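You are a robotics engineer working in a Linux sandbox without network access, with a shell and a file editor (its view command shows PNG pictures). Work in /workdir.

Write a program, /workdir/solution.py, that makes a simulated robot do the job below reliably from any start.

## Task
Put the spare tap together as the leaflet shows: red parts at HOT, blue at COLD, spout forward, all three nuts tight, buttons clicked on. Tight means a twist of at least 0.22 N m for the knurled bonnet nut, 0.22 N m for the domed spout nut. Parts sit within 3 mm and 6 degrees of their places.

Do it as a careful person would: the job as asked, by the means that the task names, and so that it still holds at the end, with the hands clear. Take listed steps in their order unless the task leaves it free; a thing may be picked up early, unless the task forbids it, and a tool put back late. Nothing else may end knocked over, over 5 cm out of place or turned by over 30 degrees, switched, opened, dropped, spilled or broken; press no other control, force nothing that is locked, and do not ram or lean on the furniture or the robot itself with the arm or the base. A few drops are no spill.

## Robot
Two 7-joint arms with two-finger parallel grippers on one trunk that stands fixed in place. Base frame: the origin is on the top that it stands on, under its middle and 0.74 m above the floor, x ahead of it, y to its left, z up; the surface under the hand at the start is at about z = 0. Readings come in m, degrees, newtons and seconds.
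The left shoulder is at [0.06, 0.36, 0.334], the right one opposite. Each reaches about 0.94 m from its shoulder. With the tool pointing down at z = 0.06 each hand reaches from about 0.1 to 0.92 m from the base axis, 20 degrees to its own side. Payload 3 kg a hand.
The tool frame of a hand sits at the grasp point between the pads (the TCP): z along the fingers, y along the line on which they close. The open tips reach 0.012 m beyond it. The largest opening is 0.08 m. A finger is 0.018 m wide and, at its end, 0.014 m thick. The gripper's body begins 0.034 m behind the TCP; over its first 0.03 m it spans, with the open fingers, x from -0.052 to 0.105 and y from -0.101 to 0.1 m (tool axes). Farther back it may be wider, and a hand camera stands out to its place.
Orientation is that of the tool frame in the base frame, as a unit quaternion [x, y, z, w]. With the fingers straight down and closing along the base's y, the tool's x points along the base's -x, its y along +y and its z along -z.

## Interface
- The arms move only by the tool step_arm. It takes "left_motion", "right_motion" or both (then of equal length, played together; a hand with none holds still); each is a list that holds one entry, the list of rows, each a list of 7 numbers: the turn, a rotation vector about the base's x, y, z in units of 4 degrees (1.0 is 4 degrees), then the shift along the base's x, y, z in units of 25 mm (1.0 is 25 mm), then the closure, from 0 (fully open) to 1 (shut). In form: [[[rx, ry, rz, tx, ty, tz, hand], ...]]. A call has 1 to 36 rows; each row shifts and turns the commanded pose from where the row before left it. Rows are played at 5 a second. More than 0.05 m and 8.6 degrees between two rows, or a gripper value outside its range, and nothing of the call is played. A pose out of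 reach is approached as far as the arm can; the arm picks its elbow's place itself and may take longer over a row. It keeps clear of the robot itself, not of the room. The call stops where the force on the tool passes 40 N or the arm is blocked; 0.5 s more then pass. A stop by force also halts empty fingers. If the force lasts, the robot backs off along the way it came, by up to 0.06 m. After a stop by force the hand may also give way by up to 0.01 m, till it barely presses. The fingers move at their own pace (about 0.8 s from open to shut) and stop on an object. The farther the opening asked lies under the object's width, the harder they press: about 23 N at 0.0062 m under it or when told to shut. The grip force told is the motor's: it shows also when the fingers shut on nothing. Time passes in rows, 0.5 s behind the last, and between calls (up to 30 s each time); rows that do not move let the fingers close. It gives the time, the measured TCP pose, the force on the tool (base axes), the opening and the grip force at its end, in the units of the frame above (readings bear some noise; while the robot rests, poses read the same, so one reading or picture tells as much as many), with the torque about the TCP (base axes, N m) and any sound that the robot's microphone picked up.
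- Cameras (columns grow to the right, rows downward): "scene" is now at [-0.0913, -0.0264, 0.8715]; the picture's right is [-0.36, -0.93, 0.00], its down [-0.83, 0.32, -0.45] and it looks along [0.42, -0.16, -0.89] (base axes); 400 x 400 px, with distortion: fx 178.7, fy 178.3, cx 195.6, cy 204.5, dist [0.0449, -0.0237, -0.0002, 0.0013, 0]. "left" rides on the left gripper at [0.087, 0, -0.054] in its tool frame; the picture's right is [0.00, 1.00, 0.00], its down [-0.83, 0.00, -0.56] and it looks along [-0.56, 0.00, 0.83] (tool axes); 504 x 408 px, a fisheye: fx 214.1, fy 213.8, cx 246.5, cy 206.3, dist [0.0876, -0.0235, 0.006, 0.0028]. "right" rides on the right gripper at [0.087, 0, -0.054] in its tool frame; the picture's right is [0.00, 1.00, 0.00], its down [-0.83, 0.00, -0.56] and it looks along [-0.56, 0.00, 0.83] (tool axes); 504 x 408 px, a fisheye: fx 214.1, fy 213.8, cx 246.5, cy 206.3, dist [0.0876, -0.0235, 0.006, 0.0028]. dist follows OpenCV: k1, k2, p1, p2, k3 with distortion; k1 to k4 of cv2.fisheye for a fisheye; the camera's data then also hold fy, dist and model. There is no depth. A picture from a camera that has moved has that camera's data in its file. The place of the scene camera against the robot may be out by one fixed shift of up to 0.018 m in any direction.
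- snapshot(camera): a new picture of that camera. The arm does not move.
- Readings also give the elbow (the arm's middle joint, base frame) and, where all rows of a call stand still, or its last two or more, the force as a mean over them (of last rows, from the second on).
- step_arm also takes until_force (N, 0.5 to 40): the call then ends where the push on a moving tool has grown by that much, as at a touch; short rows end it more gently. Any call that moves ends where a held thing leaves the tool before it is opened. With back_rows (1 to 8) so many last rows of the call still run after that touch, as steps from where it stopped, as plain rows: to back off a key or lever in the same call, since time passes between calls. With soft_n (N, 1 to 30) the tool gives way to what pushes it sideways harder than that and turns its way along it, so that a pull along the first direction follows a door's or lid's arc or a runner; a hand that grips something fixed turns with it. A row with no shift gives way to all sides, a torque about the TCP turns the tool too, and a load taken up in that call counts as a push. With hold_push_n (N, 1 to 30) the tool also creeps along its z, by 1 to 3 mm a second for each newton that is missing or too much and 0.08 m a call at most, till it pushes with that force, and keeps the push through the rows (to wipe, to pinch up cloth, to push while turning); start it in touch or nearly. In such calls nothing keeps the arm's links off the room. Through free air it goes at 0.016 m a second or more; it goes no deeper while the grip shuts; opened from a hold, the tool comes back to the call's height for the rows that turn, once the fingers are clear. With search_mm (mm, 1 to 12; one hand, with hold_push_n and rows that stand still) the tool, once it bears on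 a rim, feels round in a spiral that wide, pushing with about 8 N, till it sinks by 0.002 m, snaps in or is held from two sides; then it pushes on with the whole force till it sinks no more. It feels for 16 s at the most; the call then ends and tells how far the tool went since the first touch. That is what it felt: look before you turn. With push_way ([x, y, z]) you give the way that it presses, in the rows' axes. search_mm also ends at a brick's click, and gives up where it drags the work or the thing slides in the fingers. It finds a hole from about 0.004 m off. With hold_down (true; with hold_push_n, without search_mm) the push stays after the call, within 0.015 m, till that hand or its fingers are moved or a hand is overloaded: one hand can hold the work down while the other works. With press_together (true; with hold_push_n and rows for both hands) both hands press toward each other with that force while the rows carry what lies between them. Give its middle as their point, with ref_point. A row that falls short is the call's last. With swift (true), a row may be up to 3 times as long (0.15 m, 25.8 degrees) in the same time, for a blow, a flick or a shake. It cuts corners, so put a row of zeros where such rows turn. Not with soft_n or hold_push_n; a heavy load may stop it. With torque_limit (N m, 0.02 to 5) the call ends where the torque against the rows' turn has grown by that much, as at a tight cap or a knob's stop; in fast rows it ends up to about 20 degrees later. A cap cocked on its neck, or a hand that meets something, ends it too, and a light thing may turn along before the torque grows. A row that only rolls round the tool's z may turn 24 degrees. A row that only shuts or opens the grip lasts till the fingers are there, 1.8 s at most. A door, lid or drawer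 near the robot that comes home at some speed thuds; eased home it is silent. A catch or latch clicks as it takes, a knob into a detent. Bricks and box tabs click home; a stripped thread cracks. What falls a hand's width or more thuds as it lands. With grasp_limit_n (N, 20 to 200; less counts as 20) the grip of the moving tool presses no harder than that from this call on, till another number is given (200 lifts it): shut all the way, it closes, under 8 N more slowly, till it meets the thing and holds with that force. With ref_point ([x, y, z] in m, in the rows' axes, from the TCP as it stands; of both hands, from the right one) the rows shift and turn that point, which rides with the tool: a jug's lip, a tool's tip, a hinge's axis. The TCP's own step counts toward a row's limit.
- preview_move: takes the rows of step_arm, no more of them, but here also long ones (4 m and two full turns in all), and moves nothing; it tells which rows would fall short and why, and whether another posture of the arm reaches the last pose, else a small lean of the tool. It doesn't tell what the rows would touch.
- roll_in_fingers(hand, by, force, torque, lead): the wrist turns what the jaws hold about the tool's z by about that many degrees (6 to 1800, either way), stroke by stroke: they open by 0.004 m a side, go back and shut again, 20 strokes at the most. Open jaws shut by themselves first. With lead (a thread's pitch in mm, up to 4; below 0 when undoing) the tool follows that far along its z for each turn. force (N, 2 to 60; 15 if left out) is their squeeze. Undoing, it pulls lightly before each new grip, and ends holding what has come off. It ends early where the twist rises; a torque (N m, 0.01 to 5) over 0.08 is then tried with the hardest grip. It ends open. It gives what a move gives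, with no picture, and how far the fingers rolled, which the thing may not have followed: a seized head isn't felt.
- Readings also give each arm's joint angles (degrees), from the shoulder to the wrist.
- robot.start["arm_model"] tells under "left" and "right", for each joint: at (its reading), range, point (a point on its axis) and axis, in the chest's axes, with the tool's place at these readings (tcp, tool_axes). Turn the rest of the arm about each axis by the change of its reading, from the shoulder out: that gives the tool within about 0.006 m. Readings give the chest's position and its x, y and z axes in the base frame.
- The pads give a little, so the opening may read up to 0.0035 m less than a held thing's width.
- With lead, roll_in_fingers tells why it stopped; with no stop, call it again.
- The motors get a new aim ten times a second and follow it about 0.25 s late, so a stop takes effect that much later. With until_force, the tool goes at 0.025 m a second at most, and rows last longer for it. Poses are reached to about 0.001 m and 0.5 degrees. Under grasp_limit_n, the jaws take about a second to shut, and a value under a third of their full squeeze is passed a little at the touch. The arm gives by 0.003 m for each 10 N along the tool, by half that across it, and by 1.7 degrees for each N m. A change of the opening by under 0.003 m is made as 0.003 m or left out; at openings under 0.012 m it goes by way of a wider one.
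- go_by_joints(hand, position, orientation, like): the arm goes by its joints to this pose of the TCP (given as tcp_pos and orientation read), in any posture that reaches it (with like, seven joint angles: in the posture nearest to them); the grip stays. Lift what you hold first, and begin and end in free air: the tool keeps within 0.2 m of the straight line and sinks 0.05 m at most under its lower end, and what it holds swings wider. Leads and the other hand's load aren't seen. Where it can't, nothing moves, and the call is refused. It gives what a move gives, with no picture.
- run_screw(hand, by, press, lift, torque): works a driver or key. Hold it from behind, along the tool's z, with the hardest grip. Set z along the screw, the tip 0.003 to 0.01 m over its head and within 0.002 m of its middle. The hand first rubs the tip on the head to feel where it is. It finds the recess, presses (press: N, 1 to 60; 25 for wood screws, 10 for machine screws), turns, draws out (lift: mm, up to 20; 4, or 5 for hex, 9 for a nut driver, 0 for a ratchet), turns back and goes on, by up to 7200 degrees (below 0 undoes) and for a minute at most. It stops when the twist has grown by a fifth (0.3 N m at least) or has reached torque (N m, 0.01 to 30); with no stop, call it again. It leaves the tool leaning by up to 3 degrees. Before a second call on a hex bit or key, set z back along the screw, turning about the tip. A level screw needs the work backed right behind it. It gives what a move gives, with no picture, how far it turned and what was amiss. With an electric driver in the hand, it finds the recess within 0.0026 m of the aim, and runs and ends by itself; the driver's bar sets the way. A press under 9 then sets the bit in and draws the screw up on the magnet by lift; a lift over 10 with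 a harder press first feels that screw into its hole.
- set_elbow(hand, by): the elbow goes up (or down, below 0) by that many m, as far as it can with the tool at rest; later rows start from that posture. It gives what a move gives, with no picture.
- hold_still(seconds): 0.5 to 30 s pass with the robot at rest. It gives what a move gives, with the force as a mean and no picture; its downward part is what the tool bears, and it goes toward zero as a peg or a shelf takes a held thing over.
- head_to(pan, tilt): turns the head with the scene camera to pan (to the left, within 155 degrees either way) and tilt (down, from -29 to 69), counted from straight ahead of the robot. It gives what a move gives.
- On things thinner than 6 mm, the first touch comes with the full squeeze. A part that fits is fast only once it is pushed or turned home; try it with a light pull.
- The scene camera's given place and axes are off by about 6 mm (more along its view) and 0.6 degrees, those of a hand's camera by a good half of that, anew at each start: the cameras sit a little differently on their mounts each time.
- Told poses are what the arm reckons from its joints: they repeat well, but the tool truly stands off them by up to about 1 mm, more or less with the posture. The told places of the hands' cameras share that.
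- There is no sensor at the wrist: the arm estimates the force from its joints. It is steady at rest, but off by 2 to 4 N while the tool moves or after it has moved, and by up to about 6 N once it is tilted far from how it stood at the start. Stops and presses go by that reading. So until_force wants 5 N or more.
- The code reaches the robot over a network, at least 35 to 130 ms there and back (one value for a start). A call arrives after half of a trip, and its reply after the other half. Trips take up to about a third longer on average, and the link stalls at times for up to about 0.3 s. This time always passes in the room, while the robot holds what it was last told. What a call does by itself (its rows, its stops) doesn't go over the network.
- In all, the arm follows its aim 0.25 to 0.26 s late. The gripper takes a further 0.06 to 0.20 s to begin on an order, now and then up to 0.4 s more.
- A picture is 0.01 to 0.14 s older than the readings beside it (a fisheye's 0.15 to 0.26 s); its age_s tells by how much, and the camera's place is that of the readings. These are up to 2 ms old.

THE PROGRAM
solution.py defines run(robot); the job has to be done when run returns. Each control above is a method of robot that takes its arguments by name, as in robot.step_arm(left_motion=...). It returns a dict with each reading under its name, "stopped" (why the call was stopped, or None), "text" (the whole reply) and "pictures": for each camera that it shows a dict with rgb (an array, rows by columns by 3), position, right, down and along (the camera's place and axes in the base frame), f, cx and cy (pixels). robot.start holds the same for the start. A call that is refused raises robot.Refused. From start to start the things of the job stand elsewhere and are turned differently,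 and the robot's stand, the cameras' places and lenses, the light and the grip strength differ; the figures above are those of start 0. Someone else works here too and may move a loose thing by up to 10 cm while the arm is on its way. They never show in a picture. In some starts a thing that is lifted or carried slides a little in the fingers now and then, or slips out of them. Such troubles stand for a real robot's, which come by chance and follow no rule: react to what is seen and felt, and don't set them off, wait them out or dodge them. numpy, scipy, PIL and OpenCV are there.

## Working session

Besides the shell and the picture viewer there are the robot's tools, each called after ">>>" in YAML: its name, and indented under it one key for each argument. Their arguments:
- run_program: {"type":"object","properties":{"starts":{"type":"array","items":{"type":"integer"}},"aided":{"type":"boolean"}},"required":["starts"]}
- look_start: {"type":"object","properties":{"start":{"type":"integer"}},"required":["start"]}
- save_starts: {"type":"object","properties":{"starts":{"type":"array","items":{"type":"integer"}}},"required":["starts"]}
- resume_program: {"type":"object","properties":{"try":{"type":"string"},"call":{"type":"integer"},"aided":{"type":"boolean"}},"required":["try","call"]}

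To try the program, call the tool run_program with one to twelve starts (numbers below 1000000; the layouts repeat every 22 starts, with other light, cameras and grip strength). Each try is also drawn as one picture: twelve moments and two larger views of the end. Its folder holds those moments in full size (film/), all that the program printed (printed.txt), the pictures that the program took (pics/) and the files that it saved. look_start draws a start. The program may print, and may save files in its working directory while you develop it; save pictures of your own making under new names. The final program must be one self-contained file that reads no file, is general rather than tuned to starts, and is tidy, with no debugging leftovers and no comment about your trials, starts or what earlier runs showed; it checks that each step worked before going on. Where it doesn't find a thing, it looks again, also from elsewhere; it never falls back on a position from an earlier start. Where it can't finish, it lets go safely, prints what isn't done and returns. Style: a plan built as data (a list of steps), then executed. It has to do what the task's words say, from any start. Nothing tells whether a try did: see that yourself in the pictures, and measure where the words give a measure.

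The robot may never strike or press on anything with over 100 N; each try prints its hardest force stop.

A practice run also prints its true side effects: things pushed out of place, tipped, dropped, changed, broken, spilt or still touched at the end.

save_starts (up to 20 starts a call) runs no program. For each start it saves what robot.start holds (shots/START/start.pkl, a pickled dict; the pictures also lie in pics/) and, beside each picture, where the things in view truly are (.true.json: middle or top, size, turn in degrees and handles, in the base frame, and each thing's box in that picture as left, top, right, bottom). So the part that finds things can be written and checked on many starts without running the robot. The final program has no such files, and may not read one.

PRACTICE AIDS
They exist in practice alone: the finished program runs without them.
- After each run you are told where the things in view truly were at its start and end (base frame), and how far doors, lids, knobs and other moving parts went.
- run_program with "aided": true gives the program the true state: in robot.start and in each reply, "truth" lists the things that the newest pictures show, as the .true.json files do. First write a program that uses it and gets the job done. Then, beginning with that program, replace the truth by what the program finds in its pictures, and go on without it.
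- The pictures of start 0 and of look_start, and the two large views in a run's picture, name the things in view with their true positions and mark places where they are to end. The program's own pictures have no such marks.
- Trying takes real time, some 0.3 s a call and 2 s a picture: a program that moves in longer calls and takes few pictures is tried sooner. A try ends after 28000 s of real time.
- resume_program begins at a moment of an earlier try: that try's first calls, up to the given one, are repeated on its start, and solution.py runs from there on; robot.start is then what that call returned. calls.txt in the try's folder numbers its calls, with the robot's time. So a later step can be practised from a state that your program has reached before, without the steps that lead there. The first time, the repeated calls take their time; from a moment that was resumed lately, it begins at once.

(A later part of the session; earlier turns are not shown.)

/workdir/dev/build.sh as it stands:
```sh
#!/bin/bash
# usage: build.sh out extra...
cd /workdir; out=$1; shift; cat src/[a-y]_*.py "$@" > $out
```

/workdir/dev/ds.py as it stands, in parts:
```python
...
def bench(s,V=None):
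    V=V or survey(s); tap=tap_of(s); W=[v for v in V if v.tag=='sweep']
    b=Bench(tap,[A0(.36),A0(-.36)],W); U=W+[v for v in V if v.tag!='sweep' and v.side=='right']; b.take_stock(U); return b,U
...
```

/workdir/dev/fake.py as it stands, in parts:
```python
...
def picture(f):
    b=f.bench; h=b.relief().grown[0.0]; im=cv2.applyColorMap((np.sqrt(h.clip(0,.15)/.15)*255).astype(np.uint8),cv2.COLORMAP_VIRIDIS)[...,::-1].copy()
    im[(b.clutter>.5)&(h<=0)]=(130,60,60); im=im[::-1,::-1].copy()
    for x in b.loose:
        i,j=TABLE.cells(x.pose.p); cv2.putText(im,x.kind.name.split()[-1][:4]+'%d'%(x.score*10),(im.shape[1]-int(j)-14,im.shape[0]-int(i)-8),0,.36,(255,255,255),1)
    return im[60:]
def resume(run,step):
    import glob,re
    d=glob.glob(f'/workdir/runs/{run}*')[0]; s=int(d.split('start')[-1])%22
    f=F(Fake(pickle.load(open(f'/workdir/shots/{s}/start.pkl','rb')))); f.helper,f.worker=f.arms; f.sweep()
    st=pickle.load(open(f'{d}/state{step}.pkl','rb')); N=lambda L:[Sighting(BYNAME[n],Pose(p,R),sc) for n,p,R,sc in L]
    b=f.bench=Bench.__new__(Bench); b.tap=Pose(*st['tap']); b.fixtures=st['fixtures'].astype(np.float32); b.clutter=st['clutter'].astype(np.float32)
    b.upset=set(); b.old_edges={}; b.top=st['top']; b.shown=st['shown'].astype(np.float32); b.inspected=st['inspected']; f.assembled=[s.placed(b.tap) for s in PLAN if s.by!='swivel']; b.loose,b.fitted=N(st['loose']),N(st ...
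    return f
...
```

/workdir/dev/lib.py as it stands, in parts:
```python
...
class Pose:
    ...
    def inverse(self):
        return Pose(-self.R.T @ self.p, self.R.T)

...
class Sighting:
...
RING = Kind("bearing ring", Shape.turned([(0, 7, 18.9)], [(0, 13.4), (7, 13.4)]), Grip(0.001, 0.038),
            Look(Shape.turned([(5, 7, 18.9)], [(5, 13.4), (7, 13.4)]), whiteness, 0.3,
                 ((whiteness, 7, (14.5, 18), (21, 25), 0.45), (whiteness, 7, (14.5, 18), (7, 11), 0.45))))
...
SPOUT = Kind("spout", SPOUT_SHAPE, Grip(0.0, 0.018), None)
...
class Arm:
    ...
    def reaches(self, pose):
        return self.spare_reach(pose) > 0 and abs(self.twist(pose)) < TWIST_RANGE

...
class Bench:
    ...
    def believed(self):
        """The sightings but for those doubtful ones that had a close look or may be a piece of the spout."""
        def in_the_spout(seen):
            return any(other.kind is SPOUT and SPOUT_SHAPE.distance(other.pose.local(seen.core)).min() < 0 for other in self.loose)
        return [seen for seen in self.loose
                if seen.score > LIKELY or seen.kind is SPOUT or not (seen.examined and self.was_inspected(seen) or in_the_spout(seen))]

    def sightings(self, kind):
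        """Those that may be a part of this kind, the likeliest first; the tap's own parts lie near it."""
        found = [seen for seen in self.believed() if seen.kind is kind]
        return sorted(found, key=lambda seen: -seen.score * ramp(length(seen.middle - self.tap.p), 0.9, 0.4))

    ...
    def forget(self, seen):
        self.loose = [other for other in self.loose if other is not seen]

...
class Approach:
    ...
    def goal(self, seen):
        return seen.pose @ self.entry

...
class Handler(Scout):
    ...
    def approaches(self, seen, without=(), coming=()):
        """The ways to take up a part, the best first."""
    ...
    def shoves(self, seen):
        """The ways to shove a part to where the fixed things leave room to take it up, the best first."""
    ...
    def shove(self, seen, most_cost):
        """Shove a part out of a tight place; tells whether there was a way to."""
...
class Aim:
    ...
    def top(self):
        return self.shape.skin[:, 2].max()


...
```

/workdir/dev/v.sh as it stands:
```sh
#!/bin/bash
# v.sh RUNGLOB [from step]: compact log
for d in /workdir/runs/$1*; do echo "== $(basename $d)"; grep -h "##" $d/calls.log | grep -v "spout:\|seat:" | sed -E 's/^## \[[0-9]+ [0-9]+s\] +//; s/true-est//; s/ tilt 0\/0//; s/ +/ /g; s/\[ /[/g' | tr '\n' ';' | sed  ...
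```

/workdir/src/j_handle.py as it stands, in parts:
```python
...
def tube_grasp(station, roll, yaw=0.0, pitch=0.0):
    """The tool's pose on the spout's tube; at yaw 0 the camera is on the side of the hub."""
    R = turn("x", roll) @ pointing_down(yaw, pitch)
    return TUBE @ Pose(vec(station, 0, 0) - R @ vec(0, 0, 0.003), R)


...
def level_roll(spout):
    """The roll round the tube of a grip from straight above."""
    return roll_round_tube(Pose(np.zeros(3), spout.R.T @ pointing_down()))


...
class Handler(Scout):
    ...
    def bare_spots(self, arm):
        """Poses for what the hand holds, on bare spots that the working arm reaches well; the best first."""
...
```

>>> run_program:
  starts: [25,26,27,28,35,37]
  aided: true

```text
start 25: the program ran to its end; ended at 1310 s after 889 calls; force stops 1, the hardest at 40 N; side effects: none; picture: runs/048_start25/film.png
truly, at the start (base frame, m): rubber valve seat middle [0.145, -0.204, 0.006], turned 130.0 degrees; red cartridge middle [0.533, 0.041, 0.03], turned 92.0 degrees; acrylic knob middle [0.261, 0.09, 0.016], turned 122.0 degrees; rubber valve seat middle [0.495, -0.181, 0.006], turned -117.0 degrees; blue cartridge middle [0.154, -0.146, 0.03], turned 101.0 degrees; acrylic knob middle [0.318, 0.194, 0.016], turned -153.0 degrees; spray diverter middle [0.382, -0.217, 0.017], turned 11.0 degrees; nylon bearing ring middle [0.21, -0.293, 0.004], turned -109.0 degrees; nylon bearing ring middle [0.274, -0.192, 0.004], turned 124.0 degrees; swivel spout middle [0.32, -0.458, 0.033], turned 43.0 degrees; knurled bonnet nut middle [0.329, -0.012, 0.008], turned -72.0 degrees; red index button middle [0.344, -0.201, 0.005], turned 70.0 degrees; knurled bonnet nut middle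 [0.403, 0.134, 0.008], turned -163.0 degrees; blue index button middle [0.345, -0.27, 0.005], turned 30.0 degrees; domed spout nut middle [0.371, 0.067, 0.013], turned -111.0 degrees; tap leaflet middle [0.625, -0.207, 0.133], turned -89.0 degrees
truly, at the end (base frame, m): red cartridge middle [0.44, -0.098, 0.078], turned 135.0 degrees; acrylic knob middle [0.44, -0.302, 0.086], turned 66.0 degrees; blue cartridge middle [0.44, -0.302, 0.078], turned 40.0 degrees; acrylic knob middle [0.44, -0.098, 0.086], turned -180.0 degrees; spray diverter middle [0.441, -0.2, 0.097], turned -36.0 degrees; nylon bearing ring middle [0.441, -0.2, 0.092], turned -19.0 degrees; nylon bearing ring middle [0.44, -0.2, 0.054], turned -161.0 degrees; swivel spout middle [0.36, -0.201, 0.094], turned -89.0 degrees; knurled bonnet nut middle [0.44, -0.302, 0.06], turned -43.0 degrees; red index button middle [0.44, -0.098, 0.107], turned 123.0 degrees; knurled bonnet nut middle [0.44, -0.098, 0.06], turned -145.0 degrees; blue index button middle [0.44, -0.302, 0.107], turned 45.0 degrees; domed spout nut middle [0.44, -0.2, 0.109], turned -20.0 degrees; can opener shell middle [0.31, 0.558, 0.054], turned -90.0 degrees; iron foot weight middle [0.45, 0.55, 0.016], turned 0.0 degrees; spout rest middle [0.273, -0.414, 0.023], turned -89.0 degrees
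The tap is assembled.
[889 1310s] end

start 26: the program ran to its end; ended at 1170 s after 862 calls; force stops 0; side effects: none; picture: runs/048_start26/film.png
truly, at the start (base frame, m): rubber valve seat middle [0.394, 0.085, 0.006], turned 125.0 degrees; red cartridge middle [0.441, 0.133, 0.03], turned 166.0 degrees; acrylic knob middle [0.357, 0.016, 0.016], turned 153.0 degrees; blue cartridge middle [0.441, 0.246, 0.03], turned -59.0 degrees; acrylic knob middle [0.092, 0.022, 0.016], turned 121.0 degrees; spray diverter middle [0.449, 0.043, 0.017], turned -118.0 degrees; nylon bearing ring middle [0.173, -0.15, 0.004], turned -20.0 degrees; nylon bearing ring middle [0.333, -0.123, 0.004], turned -70.0 degrees; swivel spout middle [0.318, -0.424, 0.045], turned -114.0 degrees; knurled bonnet nut middle [0.175, 0.035, 0.008], turned -161.0 degrees; red index button middle [0.314, -0.174, 0.005], turned 18.0 degrees; knurled bonnet nut middle [0.33, 0.122, 0.008], turned 10.0 degrees; domed spout nut middle [0.563, 0.109, 0.013], turned 54.0 degrees; can opener leaflet middle [0.629, 0.44, 0.133], turned -90.0 degrees; tap leaflet middle [0.613, -0.174, 0.133], turned -89.0 degrees; micro switch block middle [0.435, 0.32, 0.012], turned -90.0 degrees
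truly, at the end (base frame, m): rubber valve seat middle [0.441, -0.048, 0.042], turned 116.0 degrees; red cartridge middle [0.44, -0.048, 0.078], turned 137.0 degrees; acrylic knob middle [0.44, -0.252, 0.086], turned 116.0 degrees; blue cartridge middle [0.44, -0.252, 0.078], turned -96.0 degrees; acrylic knob middle [0.44, -0.048, 0.086], turned 94.0 degrees; spray diverter middle [0.44, -0.15, 0.097], turned -143.0 degrees; nylon bearing ring middle [0.44, -0.15, 0.054], turned -108.0 degrees; swivel spout middle [0.36, -0.151, 0.094], turned -90.0 degrees; red index button middle [0.44, -0.048, 0.107], turned 41.0 degrees; knurled bonnet nut middle [0.44, -0.252, 0.06], turned 37.0 degrees; blue index button middle [0.44, -0.252, 0.107], turned 27.0 degrees; domed spout nut middle [0.44, -0.15, 0.109], turned 172.0 degrees; can opener shell middle [0.31, 0.608, 0.054], turned -90.0 degrees; iron foot weight middle [0.45, 0.6, 0.016], turned 0.0 degrees; large drive gear middle [0.395, 0.81, 0.009], turned -90.0 degrees
Trouble: the right arm was stopped: stopped in row 5 (right hand): the held thing left the tool; the commanded pose is now the measured one.
The tap is assembled.
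[862 1170s] end

start 27: the program ran to its end; ended at 1355 s after 926 calls; force stops 0; side effects: none; picture: runs/048_start27/film.png
truly, at the start (base frame, m): rubber valve seat middle [0.304, 0.07, 0.006], turned 167.0 degrees; red cartridge middle [0.237, 0.111, 0.03], turned 160.0 degrees; acrylic knob middle [0.077, -0.165, 0.016], turned 84.0 degrees; rubber valve seat middle [0.296, -0.01, 0.006], turned 4.0 degrees; blue cartridge middle [0.399, 0.13, 0.03], turned -3.0 degrees; acrylic knob middle [0.288, -0.071, 0.016], turned -149.0 degrees; spray diverter middle [0.237, 0.194, 0.017], turned -7.0 degrees; nylon bearing ring middle [0.156, -0.152, 0.004], turned 76.0 degrees; nylon bearing ring middle [0.198, -0.262, 0.004], turned 11.0 degrees; swivel spout middle [0.256, -0.348, 0.029], turned 179.0 degrees; knurled bonnet nut middle [0.136, 0.112, 0.008], turned 93.0 degrees; red index button middle [0.245, -0.143, 0.005], turned -40.0 degrees; knurled bonnet nut middle [0.343, 0.249, 0.008], turned -145.0 degrees; blue index button middle [0.314, -0.217, 0.005], turned 23.0 degrees; domed spout nut middle [0.368, 0.069, 0.013], turned -62.0 degrees; tap leaflet middle [0.565, -0.152, 0.133], turned -94.0 degrees
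truly, at the end (base frame, m): acrylic knob middle [0.39, -0.252, 0.086], turned 60.0 degrees; blue cartridge middle [0.39, -0.251, 0.078], turned -40.0 degrees; acrylic knob middle [0.39, -0.048, 0.086], turned 167.0 degrees; nylon bearing ring middle [0.39, -0.15, 0.054], turned 47.0 degrees; nylon bearing ring middle [0.331, 0.179, 0.004], turned 117.0 degrees; swivel spout middle [0.258, -0.329, 0.029], turned -177.0 degrees; knurled bonnet nut middle [0.39, -0.252, 0.06], turned 161.0 degrees; blue index button middle [0.39, -0.251, 0.107], turned 46.0 degrees; domed spout nut middle [0.368, 0.069, 0.013], turned -62.0 degrees; spout rest middle [0.288, -0.359, 0.023], turned -93.0 degrees; cartridge holder middle [0.2, -0.02, 0.007], turned -90.0 degrees; tap leaflet middle [0.565, -0.152, 0.133], turned -94.0 degrees; pump leaflet middle [0.579, -0.727, 0.133], turned -90.0 degrees; percolator leaflet middle [0.579, -0.952, 0.523], turned -90.0 degrees
Trouble: the right arm was stopped: stopped in row 9 (right hand): the held thing left the tool; the commanded pose is now the measured one.
Trouble: the right arm was stopped: stopped in row 9 (right hand): the held thing left the tool; the commanded pose is now the measured one.
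Trouble: the hand met something over the spout.
Trouble: there is no bare spot for the spout.
Trouble: there is no bare spot for the spout.
Trouble: there is no bare spot for the spout.
Trouble: there is no bare spot for the spout.
Trouble: there is no bare spot for the spout.
Trouble: there is no bare spot for the spout.
Trouble: there is no bare spot for the spout.
Trouble: there is no bare spot for the spout.
Trouble: there is no bare spot for the spout.
Trouble: there is no bare spot for the spout.
Trouble: there is no bare spot for the spout.
Trouble: there is no bare spot for the spout.
Trouble: there is no bare spot for the spout.
Not done: spout on the post.
Not done: spout facing forward.
Not done: bearing ring on the post.
Not done: domed nut on the post.
Not done: spout facing forward.
[926 1355s] end

start 28: the program ran to its end; ended at 1662 s after 1128 calls; force stops 7, the hardest at 40 N; side effects: none; picture: runs/048_start28/film.png
truly, at the start (base frame, m): rubber valve seat middle [0.506, -0.08, 0.006], turned -101.0 degrees; red cartridge middle [0.161, -0.214, 0.03], turned -163.0 degrees; acrylic knob middle [0.347, 0.212, 0.016], turned 40.0 degrees; rubber valve seat middle [0.302, -0.172, 0.006], turned -9.0 degrees; blue cartridge middle [0.337, -0.049, 0.03], turned -144.0 degrees; acrylic knob middle [0.602, 0.123, 0.016], turned 82.0 degrees; spray diverter middle [0.119, 0.038, 0.017], turned -95.0 degrees; nylon bearing ring middle [0.259, -0.224, 0.004], turned -29.0 degrees; nylon bearing ring middle [0.254, -0.297, 0.004], turned -51.0 degrees; swivel spout middle [0.326, -0.43, 0.026], turned -180.0 degrees; knurled bonnet nut middle [0.355, 0.132, 0.008], turned 103.0 degrees; red index button middle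 [0.392, -0.314, 0.005], turned -96.0 degrees; knurled bonnet nut middle [0.394, 0.067, 0.008], turned 166.0 degrees; blue index button middle [0.346, -0.315, 0.005], turned -95.0 degrees; domed spout nut middle [0.458, 0.076, 0.013], turned -43.0 degrees; spout rest middle [0.344, -0.395, 0.023], turned -89.0 degrees
truly, at the end (base frame, m): acrylic knob middle [0.413, 0.092, 0.023], turned -89.0 degrees; blue cartridge middle [0.44, -0.252, 0.078], turned 169.0 degrees; acrylic knob middle [0.44, -0.047, 0.086], turned 154.0 degrees; nylon bearing ring middle [0.424, -0.508, 0.004], turned -29.0 degrees; nylon bearing ring middle [0.254, -0.297, 0.004], turned -51.0 degrees; swivel spout middle [0.326, -0.43, 0.026], turned -180.0 degrees; knurled bonnet nut middle [0.44, -0.252, 0.06], turned 113.0 degrees; red index button middle [0.392, -0.314, 0.005], turned -96.0 degrees; knurled bonnet nut middle [0.44, -0.048, 0.06], turned 112.0 degrees; blue index button middle [0.346, -0.315, 0.005], turned -95.0 degrees; domed spout nut middle [0.458, 0.076, 0.013], turned -43.0 degrees; motor rotor middle [0.31, 0.807, 0.046], turned -90.0 degrees; can opener shell middle [0.309, 0.607, 0.054], turned -90.0 degrees; thin idler pin middle [0.31, 0.859, 0.027], turned -90.0 degrees; shaft holder middle [0.31, 0.855, 0.01], turned -90.0 degrees; iron foot weight middle [0.45, 0.6, 0.016], turned 0.0 degrees
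Trouble: the right arm was stopped: stopped in row 4 (right hand): the held thing left the tool; the commanded pose is now the measured one.
Trouble: the right arm was stopped: stopped in row 4 (right hand): the held thing left the tool; the commanded pose is now the measured one.
Trouble: the right arm was stopped: stopped in row 6 (right hand): the held thing left the tool; the commanded pose is now the measured one.
Trouble: the left arm was stopped: stopped in row 19 (left hand): the force on the tool passed its limit at 40 N (the readings are from after the stop); the commanded pose is now the measured one.
Trouble: the left arm was stopped: stopped in row 31 (left hand): the force on the tool passed its limit at 40 N (the readings are from after the stop); the commanded pose is now the measured one.
Trouble: the left arm was stopped: stopped in row 18 (left hand): the force on the tool passed its limit at 40 N (the readings are from after the stop); the commanded pose is now the measured one.
Trouble: the left arm was stopped: stopped in row 16 (left hand): the force on the tool passed its limit at 40 N (the readings are from after the stop); the commanded pose is now the measured one.
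Trouble: the left arm was stopped: stopped in row 11 (left hand): the force on the tool passed its limit at 40 N (the readings are from after the stop); the commanded pose is now the measured one.
Trouble: the left arm was stopped: stopped in row 11 (left hand): the force on the tool passed its limit at 40 N (the readings are from after the stop); the commanded pose is now the measured one.
Trouble: the left arm was stopped: stopped in row 11 (left hand): the force on the tool passed its limit at 40 N (the readings are from after the stop); the commanded pose is now the measured one.
Not done: knob at COLD.
Not done: red button at HOT.
Not done: blue button at COLD.
Not done: diverter on the post.
Not done: bearing ring on the post.
Not done: spout on the post.
Not done: spout facing forward.
Not done: bearing ring on the post.
Not done: domed nut on the post.
Not done: spout facing forward.
[1128 1662s] end

start 35: the program ran to its end; ended at 725 s after 408 calls; force stops 0; side effects: none; picture: runs/048_start35/film.png
truly, at the start (base frame, m): rubber valve seat middle [0.469, 0.042, 0.006], turned 37.0 degrees; red cartridge middle [0.146, -0.22, 0.03], turned -28.0 degrees; acrylic knob middle [0.392, 0.036, 0.016], turned -90.0 degrees; rubber valve seat middle [0.142, -0.267, 0.006], turned -132.0 degrees; blue cartridge middle [0.169, 0.026, 0.03], turned 51.0 degrees; acrylic knob middle [0.234, 0.074, 0.016], turned 110.0 degrees; spray diverter middle [0.341, -0.022, 0.017], turned -141.0 degrees; nylon bearing ring middle [0.139, -0.039, 0.004], turned -77.0 degrees; nylon bearing ring middle [0.203, -0.208, 0.004], turned 71.0 degrees; swivel spout middle [0.233, -0.406, 0.027], turned -9.0 degrees; knurled bonnet nut middle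 [0.115, 0.086, 0.008], turned -7.0 degrees; red index button middle [0.337, -0.299, 0.005], turned -4.0 degrees; knurled bonnet nut middle [0.309, 0.042, 0.008], turned -34.0 degrees; blue index button middle [0.379, -0.284, 0.005], turned 66.0 degrees; domed spout nut middle [0.505, 0.097, 0.013], turned 119.0 degrees; tap leaflet middle [0.625, -0.187, 0.133], turned -90.0 degrees
truly, at the end (base frame, m): red cartridge middle [0.146, -0.22, 0.03], turned -28.0 degrees; acrylic knob middle [0.392, 0.036, 0.016], turned -90.0 degrees; rubber valve seat middle [0.142, -0.267, 0.006], turned -132.0 degrees; blue cartridge middle [0.169, 0.026, 0.03], turned 51.0 degrees; acrylic knob middle [0.234, 0.074, 0.016], turned 110.0 degrees; nylon bearing ring middle [0.139, -0.039, 0.004], turned -77.0 degrees; nylon bearing ring middle [0.313, 0.117, 0.004], turned 71.0 degrees; swivel spout middle [0.233, -0.406, 0.027], turned -9.0 degrees; knurled bonnet nut middle [0.115, 0.086, 0.008], turned -7.0 degrees; red index button middle [0.337, -0.299, 0.005], turned -4.0 degrees; knurled bonnet nut middle [0.309, 0.042, 0.008], turned -34.0 degrees; blue index button middle [0.379, -0.284, 0.005], turned 66.0 degrees; domed spout nut middle [0.505, 0.097, 0.013], turned 119.0 degrees; can opener shell middle [0.31, 0.558, 0.054], turned -90.0 degrees; large drive gear middle [0.395, 0.76, 0.009], turned -90.0 degrees; iron foot weight middle [0.45, 0.55, 0.016], turned 0.0 degrees
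Trouble: the left arm fell short of its aim.
Trouble: the left arm fell short of its aim.
Trouble: the left arm fell short of its aim.
Trouble: the left arm fell short of its aim.
Trouble: the left arm fell short of its aim.
Trouble: the left arm fell short of its aim.
Trouble: the left arm fell short of its aim.
Not done: rubber seat at COLD.
Not done: red cartridge at HOT.
Not done: blue cartridge at COLD.
Not done: bonnet nut at HOT.
Not done: bonnet nut at COLD.
Not done: knob at HOT.
Not done: knob at COLD.
Not done: red button at HOT.
Not done: blue button at COLD.
Not done: diverter on the post.
Not done: bearing ring on the post.
Not done: spout on the post.
Not done: spout facing forward.
Not done: bearing ring on the post.
Not done: domed nut on the post.
Not done: spout facing forward.
[408 725s] end

start 37: the program ran to its end; ended at 1089 s after 728 calls; force stops 0; side effects: none; picture: runs/048_start37/film.png
truly, at the start (base frame, m): red cartridge middle [0.321, 0.242, 0.03], turned -8.0 degrees; acrylic knob middle [0.41, 0.117, 0.016], turned -165.0 degrees; rubber valve seat middle [0.383, 0.26, 0.006], turned -36.0 degrees; blue cartridge middle [0.307, -0.006, 0.03], turned -42.0 degrees; acrylic knob middle [0.505, 0.113, 0.016], turned 115.0 degrees; spray diverter middle [0.39, 0.039, 0.017], turned 79.0 degrees; nylon bearing ring middle [0.286, -0.115, 0.004], turned -130.0 degrees; nylon bearing ring middle [0.098, -0.183, 0.004], turned 163.0 degrees; swivel spout middle [0.274, -0.421, 0.033], turned -2.0 degrees; knurled bonnet nut middle [0.155, 0.208, 0.008], turned -159.0 degrees; red index button middle [0.279, -0.216, 0.005], turned -150.0 degrees; knurled bonnet nut middle [0.239, 0.142, 0.008], turned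 -100.0 degrees; blue index button middle [0.264, -0.286, 0.005], turned -171.0 degrees; domed spout nut middle [0.295, 0.061, 0.013], turned -65.0 degrees; tap leaflet middle [0.56, -0.162, 0.133], turned -85.0 degrees; spout rest middle [0.301, -0.376, 0.023], turned -93.0 degrees
truly, at the end (base frame, m): acrylic knob middle [0.39, -0.252, 0.086], turned 158.0 degrees; blue cartridge middle [0.39, -0.252, 0.078], turned -78.0 degrees; acrylic knob middle [0.39, -0.048, 0.086], turned 178.0 degrees; nylon bearing ring middle [0.23, -0.177, 0.004], turned -124.0 degrees; nylon bearing ring middle [0.39, -0.15, 0.054], turned 136.0 degrees; swivel spout middle [0.309, -0.154, 0.091], turned -87.0 degrees; knurled bonnet nut middle [0.39, -0.252, 0.06], turned -71.0 degrees; blue index button middle [0.39, -0.252, 0.107], turned 153.0 degrees; domed spout nut middle [0.295, 0.061, 0.013], turned -65.0 degrees; pump leaflet middle [0.579, -0.728, 0.133], turned -90.0 degrees; percolator leaflet middle [0.579, -0.952, 0.523], turned -90.0 degrees
Trouble: no arm finds a way to the bearing ring.
Trouble: no arm finds a way to the bearing ring.
Trouble: no arm finds a way to the bearing ring.
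Trouble: no arm finds a way to the bearing ring.
Trouble: no arm finds a way to the bearing ring.
Trouble: no arm finds a way to the bearing ring.
Trouble: no arm finds a way to the bearing ring.
Not done: bearing ring on the post.
Not done: domed nut on the post.
Not done: spout facing forward.
[728 1089s] end
```

```bash
cd /workdir; dev/v.sh 048_start27 | sed 's/held [^;]*;//g' | cut -c1-1500 | awk '!s[$0]++' | tail -12; dev/v.sh 048_start28 | sed 's/held [^;]*;//g' | cut -c1-1500 | tail -14
```

```text
 4 bonnet nut at HOT;close bonnet nut [342.8 249.7] right lean0 0.97 moved [0.1 -0.2] [0.2 -0.5 0. ];port [0. 0.];foot 0.8 [1.3 -1.6 0.6] ;turned 1113;done [0.6 0.3 0. ];
 5 bonnet nut at COLD;examined bonnet nut 0.86 [141.7 137.6 7. ] -> 0.83 [0.4 0.1 1. ] tilt 180/180;close bonnet nut [141.6 137.9] right lean27 0.74 moved [-1.5 -0.9] [1.9 1.1 1. ] tilt 180/180;c9 unsuited;set aside bonnet nut [286.9 148. 18.7];examined bonnet nut 0.83 [280. 148. 17.6] -> 0.70 [0.9 -0.1 0.2] tilt 90/90;close bonnet nut [291.1 152.1] right lean27 0.74 moved [0.2 0.1] [0.7 0.1 0.2] tilt 90/90;c14 unsuited;set aside bonnet nut [281.8 148. 4. ];examined bonnet nut 0.70 [280. 148. 10.8] -> 0.86 [0.2 -0. 0. ];close bonnet nut [279.8 148. ] right lean0 0.91 moved [0. 0.3] [0.1 -0.3 0. ];port [0. 0.];foot 1.3 [1.1 -0.8 -0.1] ;turned 1411;done [0.3 0.3 0. ];
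 6 knob at HOT;close knob [76.8 -165.8] right lean30 0.91 moved [-0.7 -0.3] [0.9 1.1 0. ];TROUBLE the right arm was stopped: stopped in row 9 (right hand): the  th @ carry_out>come_over>try_go>follow;scan [75.8 -166.5 265.4];traced knob [75.8 -166.4 250.4] [(0.96, array([87., -166., 14.]), False), (0.91, array([287., -72., 14.]), False), (0.22, array([303., 368., 14.]), False)] truly [(array([88., -166., 16.]), 0), (array([288., -71., 16.]), 0)] ;
 6 knob at HOT;examined knob 0.96 [87.1 -165.7 15. ] -> 0.78 [1. 0.4 0. ];close knob [287.8 -71.5] right lean0 0.82 moved [-0.7 0.1] [0.8 0.4 0. ];port [0. 0.];foot -0.6 [0.7 -0.1 1.4] ;done [0.6 0.3 -0. ];
 7 knob at COLD;close knob [87. -166.4] right lean30 0.91 moved [0.3 -1. ] [0.7 1.4 0. ];port [0. 0.];foot -0.1 [1.7 0.6 0.4] ;done [0.3 0.3 -0. ];
 8 red button at HOT;close red button [244.9 -143.9] right lean10 0.90 moved [-0.4 0.2] [0.6 0.7 0. ];port [0. 0.];foot 0.2 [1.6 -1.3 0.2] heard: snap;done [0.6 0.3 0. ];
 9 blue button at COLD;close blue button [313.2 -218.1] right lean0 0.82 moved [1.1 -0.2] [-0.3 1.3 0. ];c8 ;port [0. 0.];foot 0.5 [0.6 3.1 1.6] heard: snap;done [0.3 1.3 0. ];
 10 diverter on the post;close diverter [236. 194.4] right lean15 0.84 moved [0.1 -0.2] [0.9 -0.1 0. ];port [-0.3 0.6];foot 0.4 [0.9 -0.1 1. ] ;done [0.8 -0.3 0. ];
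 11 bearing ring on the post;close bearing ring [155.6 -152.7] right lean30 0.98 moved [0.6 -0.2] [-0.1 1. 0. ];port [0.9 -0.1];foot 0.0 [-0.2 -0.8 0.5] ;done [-0.4 0.4 -0. ];
 12 spout on the post;close spout [253.2 -433.9] right lean35 0.77 moved [-0.1 0.6] [1.5 -0.8 1.7] tilt 14/14 yaw 179.0/180;c19 SHOVE unsuited;scan [260.5 -329.6 24.8];close spout [259.9 -414.3] left lean20 0.53 moved [0.8 0.5] [0.2 0.3 0.6] tilt 16/17 yaw -178.0/185;TROUBLE the hand met something over the spout @ carry_out>fetch>take>come_down;
 12 spout on the post;close spout [260.7 -413.8] left lean3 0.38 moved [0. -0.6] [-0.9 -0.2 0.1] tilt 14/17 yaw -177.0/185;c38 unsuited;TROUBLE there is no bare spot for the spout @ carry_out>fetch>set_aside;TROUBLE there is no bare spot for the spout @ _run_code>recover>set_aside;TROUBLE there is no bare spot for the spout @ _run_code>recover>set_aside;TROUBLE there is no bare spot for the spout @ _run_code>recover>set_aside;TROUBLE there is no bare spot for the spout @ _run_code>recover>set_aside;TROUBLE there is no bare spot for the spout @ _run_code>recover>set_aside;TROUBLE there is no bare spot for the spout @ _run_code>recover>set_aside;TROUBLE there is no bare spot for the spout @ _run_code>recover>set_aside;TROUBLE there is no bare spot for the spout @ _run_code>recover>set_aside;TROUBLE there is no bare spot for the spout @ _run_code>recover>set_aside;TROUBLE there is no bare spot for the spout @ _run_code>recover>set_aside;TROUBLE there is no bare spot for the spout @ _run_code>recover>set_aside;TROUBLE there is no bare spot for the spout @ _run_code>recover>set_aside;end;

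 3 blue cartridge at COLD;close blue cartridge [337. -47.9] right lean0 0.95 moved [1.1 0.4] [-1.1 -1.5 0. ];port [1.6 -0.7];foot -0.2 [-0.5 -0.1 -0.5] ;done [-1.2 -0. 0. ];
 4 bonnet nut at HOT;close bonnet nut [393.9 68.1] right lean0 0.97 moved [0.4 0.2] [-0.3 -1.2 0. ];TROUBLE the right arm was stopped: stopped in row 4 (right hand): the  th @ carry_out>come_over>try_go>follow;scan [393.9 67.7 125.4];traced bonnet nut [393.8 67.7 118.4] [(0.94, array([433., 44., 6.]), False), (0.88, array([355., 132., 6.]), False)] truly [(array([355., 132., 8.]), 0), (array([433., 43., 8.]), 0)] ;
 4 bonnet nut at HOT;examined bonnet nut 0.94 [433.8 44.3 7. ] -> 0.92 [-0.1 -0.8 0. ];close bonnet nut [433.1 43.8] right lean0 0.97 moved [0.6 -0.2] [-0.8 -0.6 0. ];port [0. 0.];foot -0.1 [3.9 -3.1 -4.9] ;turned 1689;done [-0.3 -1.7 0. ];
 5 bonnet nut at COLD;close bonnet nut [355.4 132.3] right lean0 0.92 moved [0.3 1.5] [-0.7 -1.8 0. ];port [0. 0.];foot 0.2 [-1.5 -3.6 1.3] ;turned 1121;done [-0.6 -1.7 0. ];
 6 knob at HOT;close knob [347.8 212.9] right lean0 0.77 moved [0.2 -0.1] [-1. -0.8 0. ];TROUBLE the right arm was stopped: stopped in row 6 (right hand): the  th @ carry_out>come_over>try_go>follow;scan [370.6 176.5 157.8];traced knob [370.6 176.4 142.8] [(0.93, array([338., 205., 14.]), False), (0.84, array([600., 123., 14.]), False), (0.24, array([353., 367., 14.]), False)] truly [(array([339., 204., 16.]), 0), (array([602., 123., 16.]), 0)] ;
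 6 knob at HOT;examined knob 0.93 [339. 205.5 15. ] -> 0.79 [-0.7 -1.4 2.6] tilt 0/180;close knob [600.3 123.4] right lean7 0.74 moved [2.7 -0.2] [-1. -0.2 0. ];c8 ;port [0. 0.];foot 0.2 [2.5 -0.4 0.6] ;done [-0.3 -0.7 -0. ];
 7 knob at COLD;close knob [339.7 205.4] right lean27 0.72 moved [-2. -0.2] [1.3 -1.2 2.6] tilt 0/180;c7 unsuited;set aside knob [422.9 132. 25.2];scan [408. 132. 23.7];examined knob 0.79 [408. 132. 23.7] -> 0.52 [1.1 -1. 0.6] tilt 90/90;examined knob 0.52 [412.9 111. 22.4] -> 0.51 [-0.2 -0.4 0.6] tilt 90/90;close knob [397.2 110.5] right lean27 None;scan [412.2 110.4 22.4];examined knob 0.82 [411.6 111.2 22.4] -> 0.56 [-0.2 -0.3 0.6] tilt 90/90;close knob [397.2 110.1] right lean27 None;scan [412.1 110.3 22.4];examined knob 0.84 [412.8 112. 22.4] -> 0.52 [-0.3 -1. 0.6] tilt 90/90;close knob [397.3 111. ] right lean27 None;scan [412.3 111. 22.4];examined knob 0.84 [412.6 111.3 22.4] -> 0.53 [-0.2 -0.5 0.6] tilt 90/90;close knob [397.2 110.5] right lean27 None;scan [412.1 110.5 22.4];examined knob 0.88 [412.8 111.5 22.4] -> 0.50 [-0.3 -0.8 0.6] tilt 90/90;close knob [397.3 110.5] right lean27 None;scan [412.3 110.8 22.4];examined knob 0.88 [413. 110.8 22.4] -> 0.51 [-0.2 -0.2 0.6] tilt 90/90;close knob [397.2 110.4] right lean27 None;scan [412.1 110.3 22.4];examined knob 0.67 [411.9 111.2 22.4] -> None;scan [353.8 367.7 15. ];TROUBLE the left arm was stopped: stopped in row 19 (left hand): the force on the tool passed its @ fetch>find>examine>peek><genexpr>>try_go>follow;
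 7 knob at COLD;TROUBLE the left arm was stopped: stopped in row 31 (left hand): the force on the tool passed its @ fetch>find>examine>peek><genexpr>>try_go>follow;
 7 knob at COLD;TROUBLE the left arm was stopped: stopped in row 18 (left hand): the force on the tool passed its @ fetch>find>examine>peek><genexpr>>try_go>follow;
 7 knob at COLD;TROUBLE the left arm was stopped: stopped in row 16 (left hand): the force on the tool passed its @ fetch>find>examine>peek><genexpr>>try_go>follow;
 7 knob at COLD;TROUBLE the left arm was stopped: stopped in row 11 (left hand): the force on the tool passed its @ fetch>find>examine>peek><genexpr>>try_go>follow;
 7 knob at COLD;TROUBLE the left arm was stopped: stopped in row 11 (left hand): the force on the tool passed its @ fetch>find>examine>peek><genexpr>>try_go>follow;
 7 knob at COLD;TROUBLE the left arm was stopped: stopped in row 11 (left hand): the force on the tool passed its @ fetch>find>examine>peek><genexpr>>try_go>follow;end;
```

```bash
cd /workdir; dev/v.sh 048_start35 | sed 's/held [^;]*;//g' | cut -c1-900 | head -6; grep -v "^##" runs/048_start35/calls.log | tail -32 | cut -c1-250 | head -22;  dev/v.sh 048_start37 12 | sed 's/held [^;]*;//g' | cut -c1-900 | head -6
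```

```text
== 048_start35
tap [440. -200.3 -0. ] -0.04 [array([0.9, 0.2, 2.6, 2.9, 6.9, -0.6]), array([-1.7, 0.7, 3.3, 5.8, 7.7, 0.8])];scan [378.8 -284.9 4.6];close blue button [379.5 -284.5] right lean7 None;scan [379.5 -284.5 4.6];close bearing ring [202.7 -208.9] right lean30 0.98 moved [0.3 0.5] [0. 0.4 0. ];set aside bearing ring [312. 116. 0.];
 0 rubber seat at HOT;close rubber seat [469.5 41.9] right lean0 0.90 moved [0.2 0.2] [-0.7 -0.1 0. ];port [0.2 0.6];foot 0.5 [1.4 0. 0.9] ;done [-0.4 -0.3 0. ];
 1 rubber seat at COLD;close rubber seat [141.9 -268.5] left lean45 0.82 moved [0.1 0.6] [0.1 0.9 0. ];c20 SHOVE unsuited;scan [206. -230.9 5.3];TROUBLE the left arm fell short of its aim @ fetch>find>examine>peek><genexpr>>try_go>follow;
 1 rubber seat at COLD;TROUBLE the left arm fell short of its aim @ fetch>find>examine>peek><genexpr>>try_go>follow;
 1 rubber seat at COLD;TROUBLE the left arm fell short of its aim @ fetch>find>examine>peek><genexpr>>try_go>follow;
369 set_elbow {'hand': 'right', 'by': 0.3} []
370 set_elbow {'hand': 'right', 'by': 0.3} []
371 643 examine r 1 rz0 dz0.0 c0.00  [ 158.1 -140.5   33.3] F [-0.2 -0.9 -1. ] Tz0.27 op80.1 gf0  
372 snapshot {'camera': 'right'} []
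374 651 examine r 36 rz-113 dz315.6 c0.00  [ 276.  -638.1  348.8] F [ 1.   0.  -0.1] Tz-0.07 op80.1 gf0  
375 652 examine r 4 rz-8 dz11.0 c0.00  [ 240.  -671.5  359.2] F [0.3 0.  1. ] Tz0.03 op80.1 gf0  
376 set_elbow {'hand': 'right', 'by': 0.3} []
377 set_elbow {'hand': 'right', 'by': 0.3} []
379 662 examine l 36 rz-56 dz-161.8 c0.00  [ 314.2 -195.8  197.1] F [ 0.6 -1.3 -0.2] Tz-0.04 op80.1 gf0  
380 664 examine l 8 rz-7 dz-93.0 c0.00  [ 213.3 -253.4  183.5] F [ 0.8 -1.3 -1.3] Tz-0.06 op80.1 gf0  
381 665  l 3 rz0 dz0.0 c0.00  [ 213.6 -253.3  183.6] F [ 0.9 -1.5 -1.2] Tz-0.07 op80.1 gf0  
382 666  r 3 rz0 dz0.0 c0.00  [ 240.2 -671.5  359.3] F [ 1.3  1.1 -1. ] Tz0.04 op80.1 gf0  
384 674 examine l 36 rz56 dz162.9 c0.00  [306.8 650.1 345.5] F [ 1.8 -0.7 -0.7] Tz-0.05 op80.1 gf0  
385 676 examine l 5 rz4 dz13.6 c0.00  [240.  671.5 359.1] F [ 1.8 -0.1 -0.2] Tz0.17 op80.1 gf0  
387 683 examine r 32 rz90 dz-326.1 c0.00  [ 269.9 -251.7   34.4] F [-2.3 -1.   1.9] Tz0.48 op80.1 gf0  
388 set_elbow {'hand': 'right', 'by': 0.3} []
389 685 examine r 1 rz0 dz0.0 c0.00  [ 269.9 -251.6   34.3] F [-1.4 -1.3  2.2] Tz0.30 op80.1 gf0  
390 snapshot {'camera': 'right'} []
392 690 examine r 25 rz30 dz-1.2 c0.00  [ 159.  -140.2   32.9] F [-0.8  0.4 -0.5] Tz0.33 op80.1 gf0  
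393 set_elbow {'hand': 'right', 'by': 0.3} []
394 set_elbow {'hand': 'right', 'by': 0.3} []
395 693 examine r 1 rz0 dz0.0 c0.00  [ 158.9 -140.3   33. ] F [-0.8  0.4 -0.5] Tz0.34 op80.1 gf0  
== 048_start37
 12 spout on the post;close spout [276.9 -333.8] right lean31 0.58 moved [1.3 0. ] [-0.4 -0.4 1.6] tilt 17/17 yaw -2.0/-1;c14 unsuited;scan [327.9 -556.3 20.9];set aside spout [260.2 -594.5 2.5];close spout [260.2 -594.5] right lean10 0.65 moved [-0.8 -0.4] [0.1 1.1 0.9] tilt 11/10 yaw 120.0/119;foot 0.0 [1.4 -0.4 -1.5];
 13 spout facing forward;spout z57.2 [-0.6 0.6 -1. ] tilt 2/1 yaw -87.0/-87;
 14 bearing ring on the post;TROUBLE no arm finds a way to the bearing ring @ carry_out>fetch>take>come_down;
 14 bearing ring on the post;TROUBLE no arm finds a way to the bearing ring @ carry_out>fetch>take>come_down;
 14 bearing ring on the post;TROUBLE no arm finds a way to the bearing ring @ carry_out>fetch>take>come_down;
```

```bash
cd /workdir; export OMP_NUM_THREADS=1 OPENBLAS_NUM_THREADS=1; dev/build.sh dev/lib.py; dev/v.sh 048_start37 | sed 's/held [^;]*;//g' | cut -c1-700 | awk 'NR==2||/ring/' | head -4; cd dev; cat > t75.py <<'P'
from fake import *
f=resume('048_start37',14); b=f.bench
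print([(x.kind.name,x.pose.p*1000//1,round(x.score,2)) for x in b.believed()])
seen=f.bench.sightings(RING)[0]
A=f.approaches(seen); print(len(A),[(a.arm.side,round(a.cost),a.goal(seen).R[:,2].round(2)) for a in A[:5]])
S=f.shoves(seen); print(len(S),[(a.arm.side,round(a.cost),a.bears,a.shove.round(3),a.goal(seen).R[:,2].round(2)) for a in S[:3]])
cv2.imwrite('/tmp/a.png',cv2.resize(picture(f)[...,::-1],None,fx=1.3,fy=1.3))
P
python t75.py; grep -v "^##" ../runs/048_start37/calls.log | tail -12 | cut -c1-250
```

```text
tap [389.4 -149.8 0. ] -0.05 [array([-1.3, 1.8, 0.8, -7.6, -0.5, -4.7]), array([2.9, 3.8, -0.1, -0.1, -1. , -2.4])];close bearing ring [286. -114.3] right lean0 None;scan [286. -114.3 3.5];
 11 bearing ring on the post;close bearing ring [98.1 -182.7] right lean30 0.95 moved [-0.1 -0.7] [-0. 0.4 0. ];port [-0.2 -0.3];foot -0.0 [-0.2 -1.4 -1.4] ;done [0.7 0.1 -0. ];
 14 bearing ring on the post;TROUBLE no arm finds a way to the bearing ring @ carry_out>fetch>take>come_down;
 14 bearing ring on the post;TROUBLE no arm finds a way to the bearing ring @ carry_out>fetch>take>come_down;
[('domed nut', array([295.,  60.,   0.]), 0.79), ('rubber seat', array([379., 319.,   0.]), 0.27), ('diverter', array([193., 358.,   0.]), 0.24), ('knob', array([ 259., -491.,    0.]), 0.24), ('bearing ring', array([ 229., -177.,    0.]), 0.9), ('rubber seat', array([ 258., -595.,    0.]), 0.43), ('rubber seat', array([ 475., -446.,    0.]), 0.25)]
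0 []
0 []
716 1051  r 3 rz0 dz0.0 c0.00  [ 299.  -176.7  171.4] F [2.8 0.8 0.5] Tz-0.05 op80.0 gf0  
717 1057  l 3 rz0 dz0.0 c0.65  [239.2 671.4 360.4] F [-1.9  0.4  1.3] Tz0.01 op27.5 gf0  
718 1058  r 3 rz0 dz0.0 c0.00  [ 299.  -176.7  171.4] F [2.8 0.8 0.6] Tz-0.04 op80.0 gf0  
719 1065  l 3 rz0 dz0.0 c0.65  [239.2 671.4 360.4] F [-1.7  0.3  1.4] Tz0.02 op27.5 gf0  
720 1066  r 3 rz0 dz0.0 c0.00  [ 299.  -176.7  171.4] F [2.8 0.9 0.6] Tz-0.05 op80.0 gf0  
721 1072  l 3 rz0 dz0.0 c0.65  [239.2 671.4 360.4] F [-2.2  0.2  1.3] Tz0.01 op27.5 gf0  
722 1073  r 3 rz0 dz0.0 c0.00  [ 299.  -176.7  171.4] F [2.8 0.8 0.6] Tz-0.05 op80.0 gf0  
723 1079  l 3 rz0 dz0.0 c0.65  [239.2 671.4 360.4] F [-1.9  0.4  1.3] Tz0.00 op27.5 gf0  
724 1080  r 3 rz0 dz0.0 c0.00  [ 299.  -176.7  171.4] F [2.9 0.8 0.6] Tz-0.04 op80.0 gf0  
726 1086  r 25 rz-150 dz188.5 c0.00  [ 240.  -672.1  359.9] F [ 3.8  0.2 -0.6] Tz-0.08 op80.0 gf0  
727 set_elbow {'hand': 'right', 'by': 0.3} []
728 set_elbow {'hand': 'right', 'by': 0.3} []
```

```bash
cd /workdir; awk '/STEP 12/{f=1} f' runs/048_start27/calls.log | grep -v "set_elbow\|snapshot" | cut -c1-230 | awk '/c38/{g=1} g' | head -24; awk '/STEP 12/{f=1} f' runs/048_start27/calls.log | grep -c "would fall"
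```

```text
## [889 1297s]   c38  unsuited
890 1298 take l 1 rz0 dz0.0 c0.73  [ 255.5 -285.7   32.9] F [-0.8 -0.8  0.6] Tz0.23 op22.1 gf0  
891 1299 take l 1 rz0 dz0.0 c1.00 {'grasp_limit_n': 200.0} [ 255.5 -285.7   33. ] F [-0.6 -0.8  1. ] Tz0.17 op17.5 gf25  
892 1300 take l 2 rz0 dz0.0 c1.00  [ 255.5 -285.7   33. ] F [-0.6 -1.   0.9] Tz0.17 op17.5 gf25  
893 1301 take l 2 rz0 dz4.0 c1.00  [ 255.2 -285.6   36.3] F [-0.4 -0.2 -2.6] Tz0.00 op17.5 gf25  
894 1302 take l 5 rz0 dz36.0 c1.00  [ 255.2 -285.9   72.4] F [ 0.7  0.8 -3.7] Tz0.00 op17.5 gf25  
895 1303 carry_out l 1 rz0 dz0.0 c1.00  [ 255.3 -285.8   72.7] F [ 0.7  0.8 -3.6] Tz0.00 op17.5 gf25  
## [896 1303s]    held true-est [ 0.1 -0.2  0.1] tilt 14/17 yaw -177.0/185 op17.5
## [896 1303s] TROUBLE there is no bare spot for the spout @ carry_out>fetch>set_aside
897 1305  l 3 rz0 dz0.0 c1.00  [ 255.3 -285.8   72.7] F [ 0.6  0.8 -3.7] Tz0.01 op17.5 gf25  
898 1307  l 6 rz0 dz50.0 c1.00  [ 255.1 -285.7  123.4] F [-0.2 -0.2 -3.2] Tz-0.08 op17.5 gf25  
899 1308  r 3 rz0 dz0.0 c0.65  [ 239.5 -671.6  359.6] F [ 1.7 -0.4  0.4] Tz0.13 op27.7 gf0  
## [899 1308s] TROUBLE there is no bare spot for the spout @ _run_code>recover>set_aside
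900 1310  l 3 rz0 dz0.0 c1.00  [ 255.2 -285.5  122.6] F [-0.3 -0.9 -2.7] Tz-0.06 op17.5 gf25  
901 1312  l 6 rz0 dz50.0 c1.00  [ 254.9 -285.4  172.9] F [-1.  -0.7 -2.2] Tz-0.01 op17.5 gf26  
902 1313  r 3 rz0 dz0.0 c0.65  [ 239.5 -671.6  359.6] F [ 1.7 -0.3  0.4] Tz0.13 op27.7 gf0  
## [902 1313s] TROUBLE there is no bare spot for the spout @ _run_code>recover>set_aside
903 1315  l 3 rz0 dz0.0 c1.00  [ 254.8 -285.4  172.8] F [-1.  -0.7 -2.1] Tz0.01 op17.5 gf25  
904 1316  r 3 rz0 dz0.0 c0.65  [ 239.5 -671.6  359.6] F [ 1.6 -0.3  0.4] Tz0.13 op27.7 gf0  
## [904 1316s] TROUBLE there is no bare spot for the spout @ _run_code>recover>set_aside
905 1318  l 3 rz0 dz0.0 c1.00  [ 254.8 -285.4  172.8] F [-1.  -0.7 -2.2] Tz-0.01 op17.5 gf25  
906 1319  r 3 rz0 dz0.0 c0.65  [ 239.5 -671.6  359.6] F [ 1.7 -0.3  0.4] Tz0.13 op27.7 gf0  
## [906 1319s] TROUBLE there is no bare spot for the spout @ _run_code>recover>set_aside
907 1321  l 3 rz0 dz0.0 c1.00  [ 254.8 -285.4  172.8] F [-0.9 -0.7 -2. ] Tz0.00 op17.5 gf25  
9
```

View /workdir/runs/048_start27/film.png

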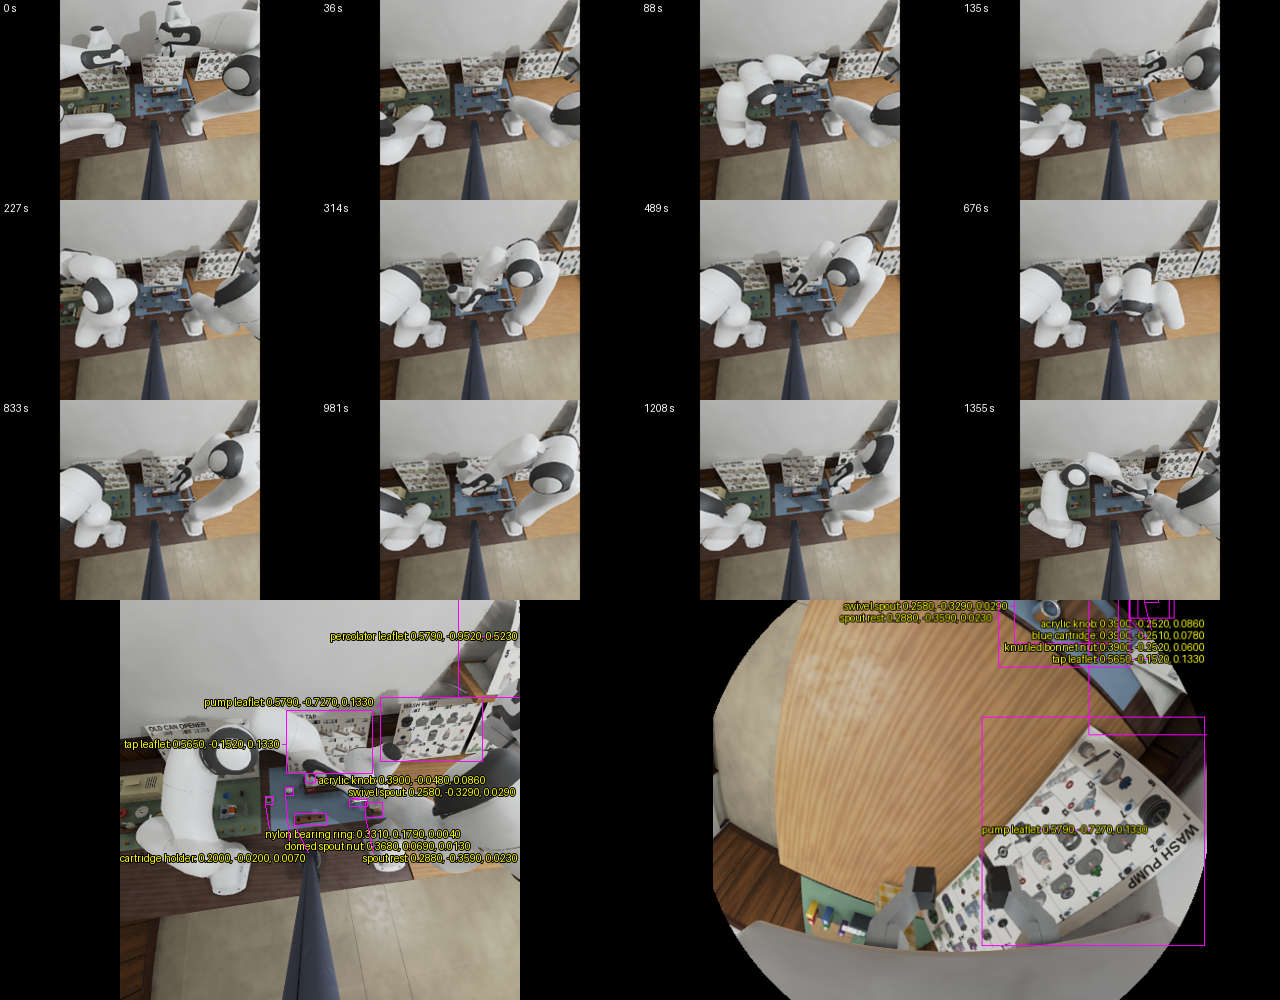

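```bash
cd /workdir/dev; export OMP_NUM_THREADS=1 OPENBLAS_NUM_THREADS=1; cat > t76.py <<'P'
from fake import *
f=resume('048_start27',12); b=f.bench
print([(x.kind.name,x.pose.p*1000//1,round(x.score,2)) for x in b.believed()])
seen=f.bench.sightings(SPOUT)[0]
A=f.approaches(seen); print(len(A),[(a.arm.side,round(a.cost),a.goal(seen).R[:,2].round(2)) for a in A[:5]])
S=f.shoves(seen); print(len(S),[(a.arm.side,round(a.cost),a.bears,a.shove.round(3),a.goal(seen).R[:,2].round(2)) for a in S[:3]])
L=f.helper; L.held=Sighting(SPOUT,tube_grasp(.125,level_roll(seen.pose)).inverse()); b.forget(seen)
P=f.bare_spots(L); print(len(P),[(p.p[:2]*1000).round() for p in P[:200:20]])
print(sum(L.reaches(p@L.held.pose.inverse()) for p in P))
b.loose.append(seen)
im=picture(f); top=b.top[::-1,::-1][60:]; im[~top]//=2
cv2.imwrite('/tmp/a.png',cv2.resize(im[...,::-1],None,fx=1.3,fy=1.3))
P
python t76.py
```

```text
[('domed nut', array([367.,  67.,   0.]), 0.84), ('knob', array([303., 368.,   0.]), 0.22), ('bearing ring', array([330., 178.,   0.]), 0.94), ('bonnet nut', array([171., -46.,  16.]), 0.37), ('bonnet nut', array([ 266., -418.,   16.]), 0.49), ('bonnet nut', array([ 266., -265.,   16.]), 0.58), ('spout', array([ 260., -414.,   14.]), 0.74)]
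130 [('left', 22, array([ 0.01, -0.26, -0.97])), ('left', 23, array([ 0.01, -0.21, -0.98])), ('left', 23, array([ 0.01, -0.21, -0.98])), ('left', 23, array([ 0.01, -0.26, -0.97])), ('left', 24, array([-0.  ,  0.05, -1.  ]))]
0 []
451 [array([ 234., -572.]), array([ 234., -604.]), array([264., -90.]), array([ 273., -536.]), array([ 244., -549.]), array([ 312., -494.]), array([ 292., -595.]), array([ 289., -488.]), array([ 376., -682.]), array([ 328., -526.])]
1
```

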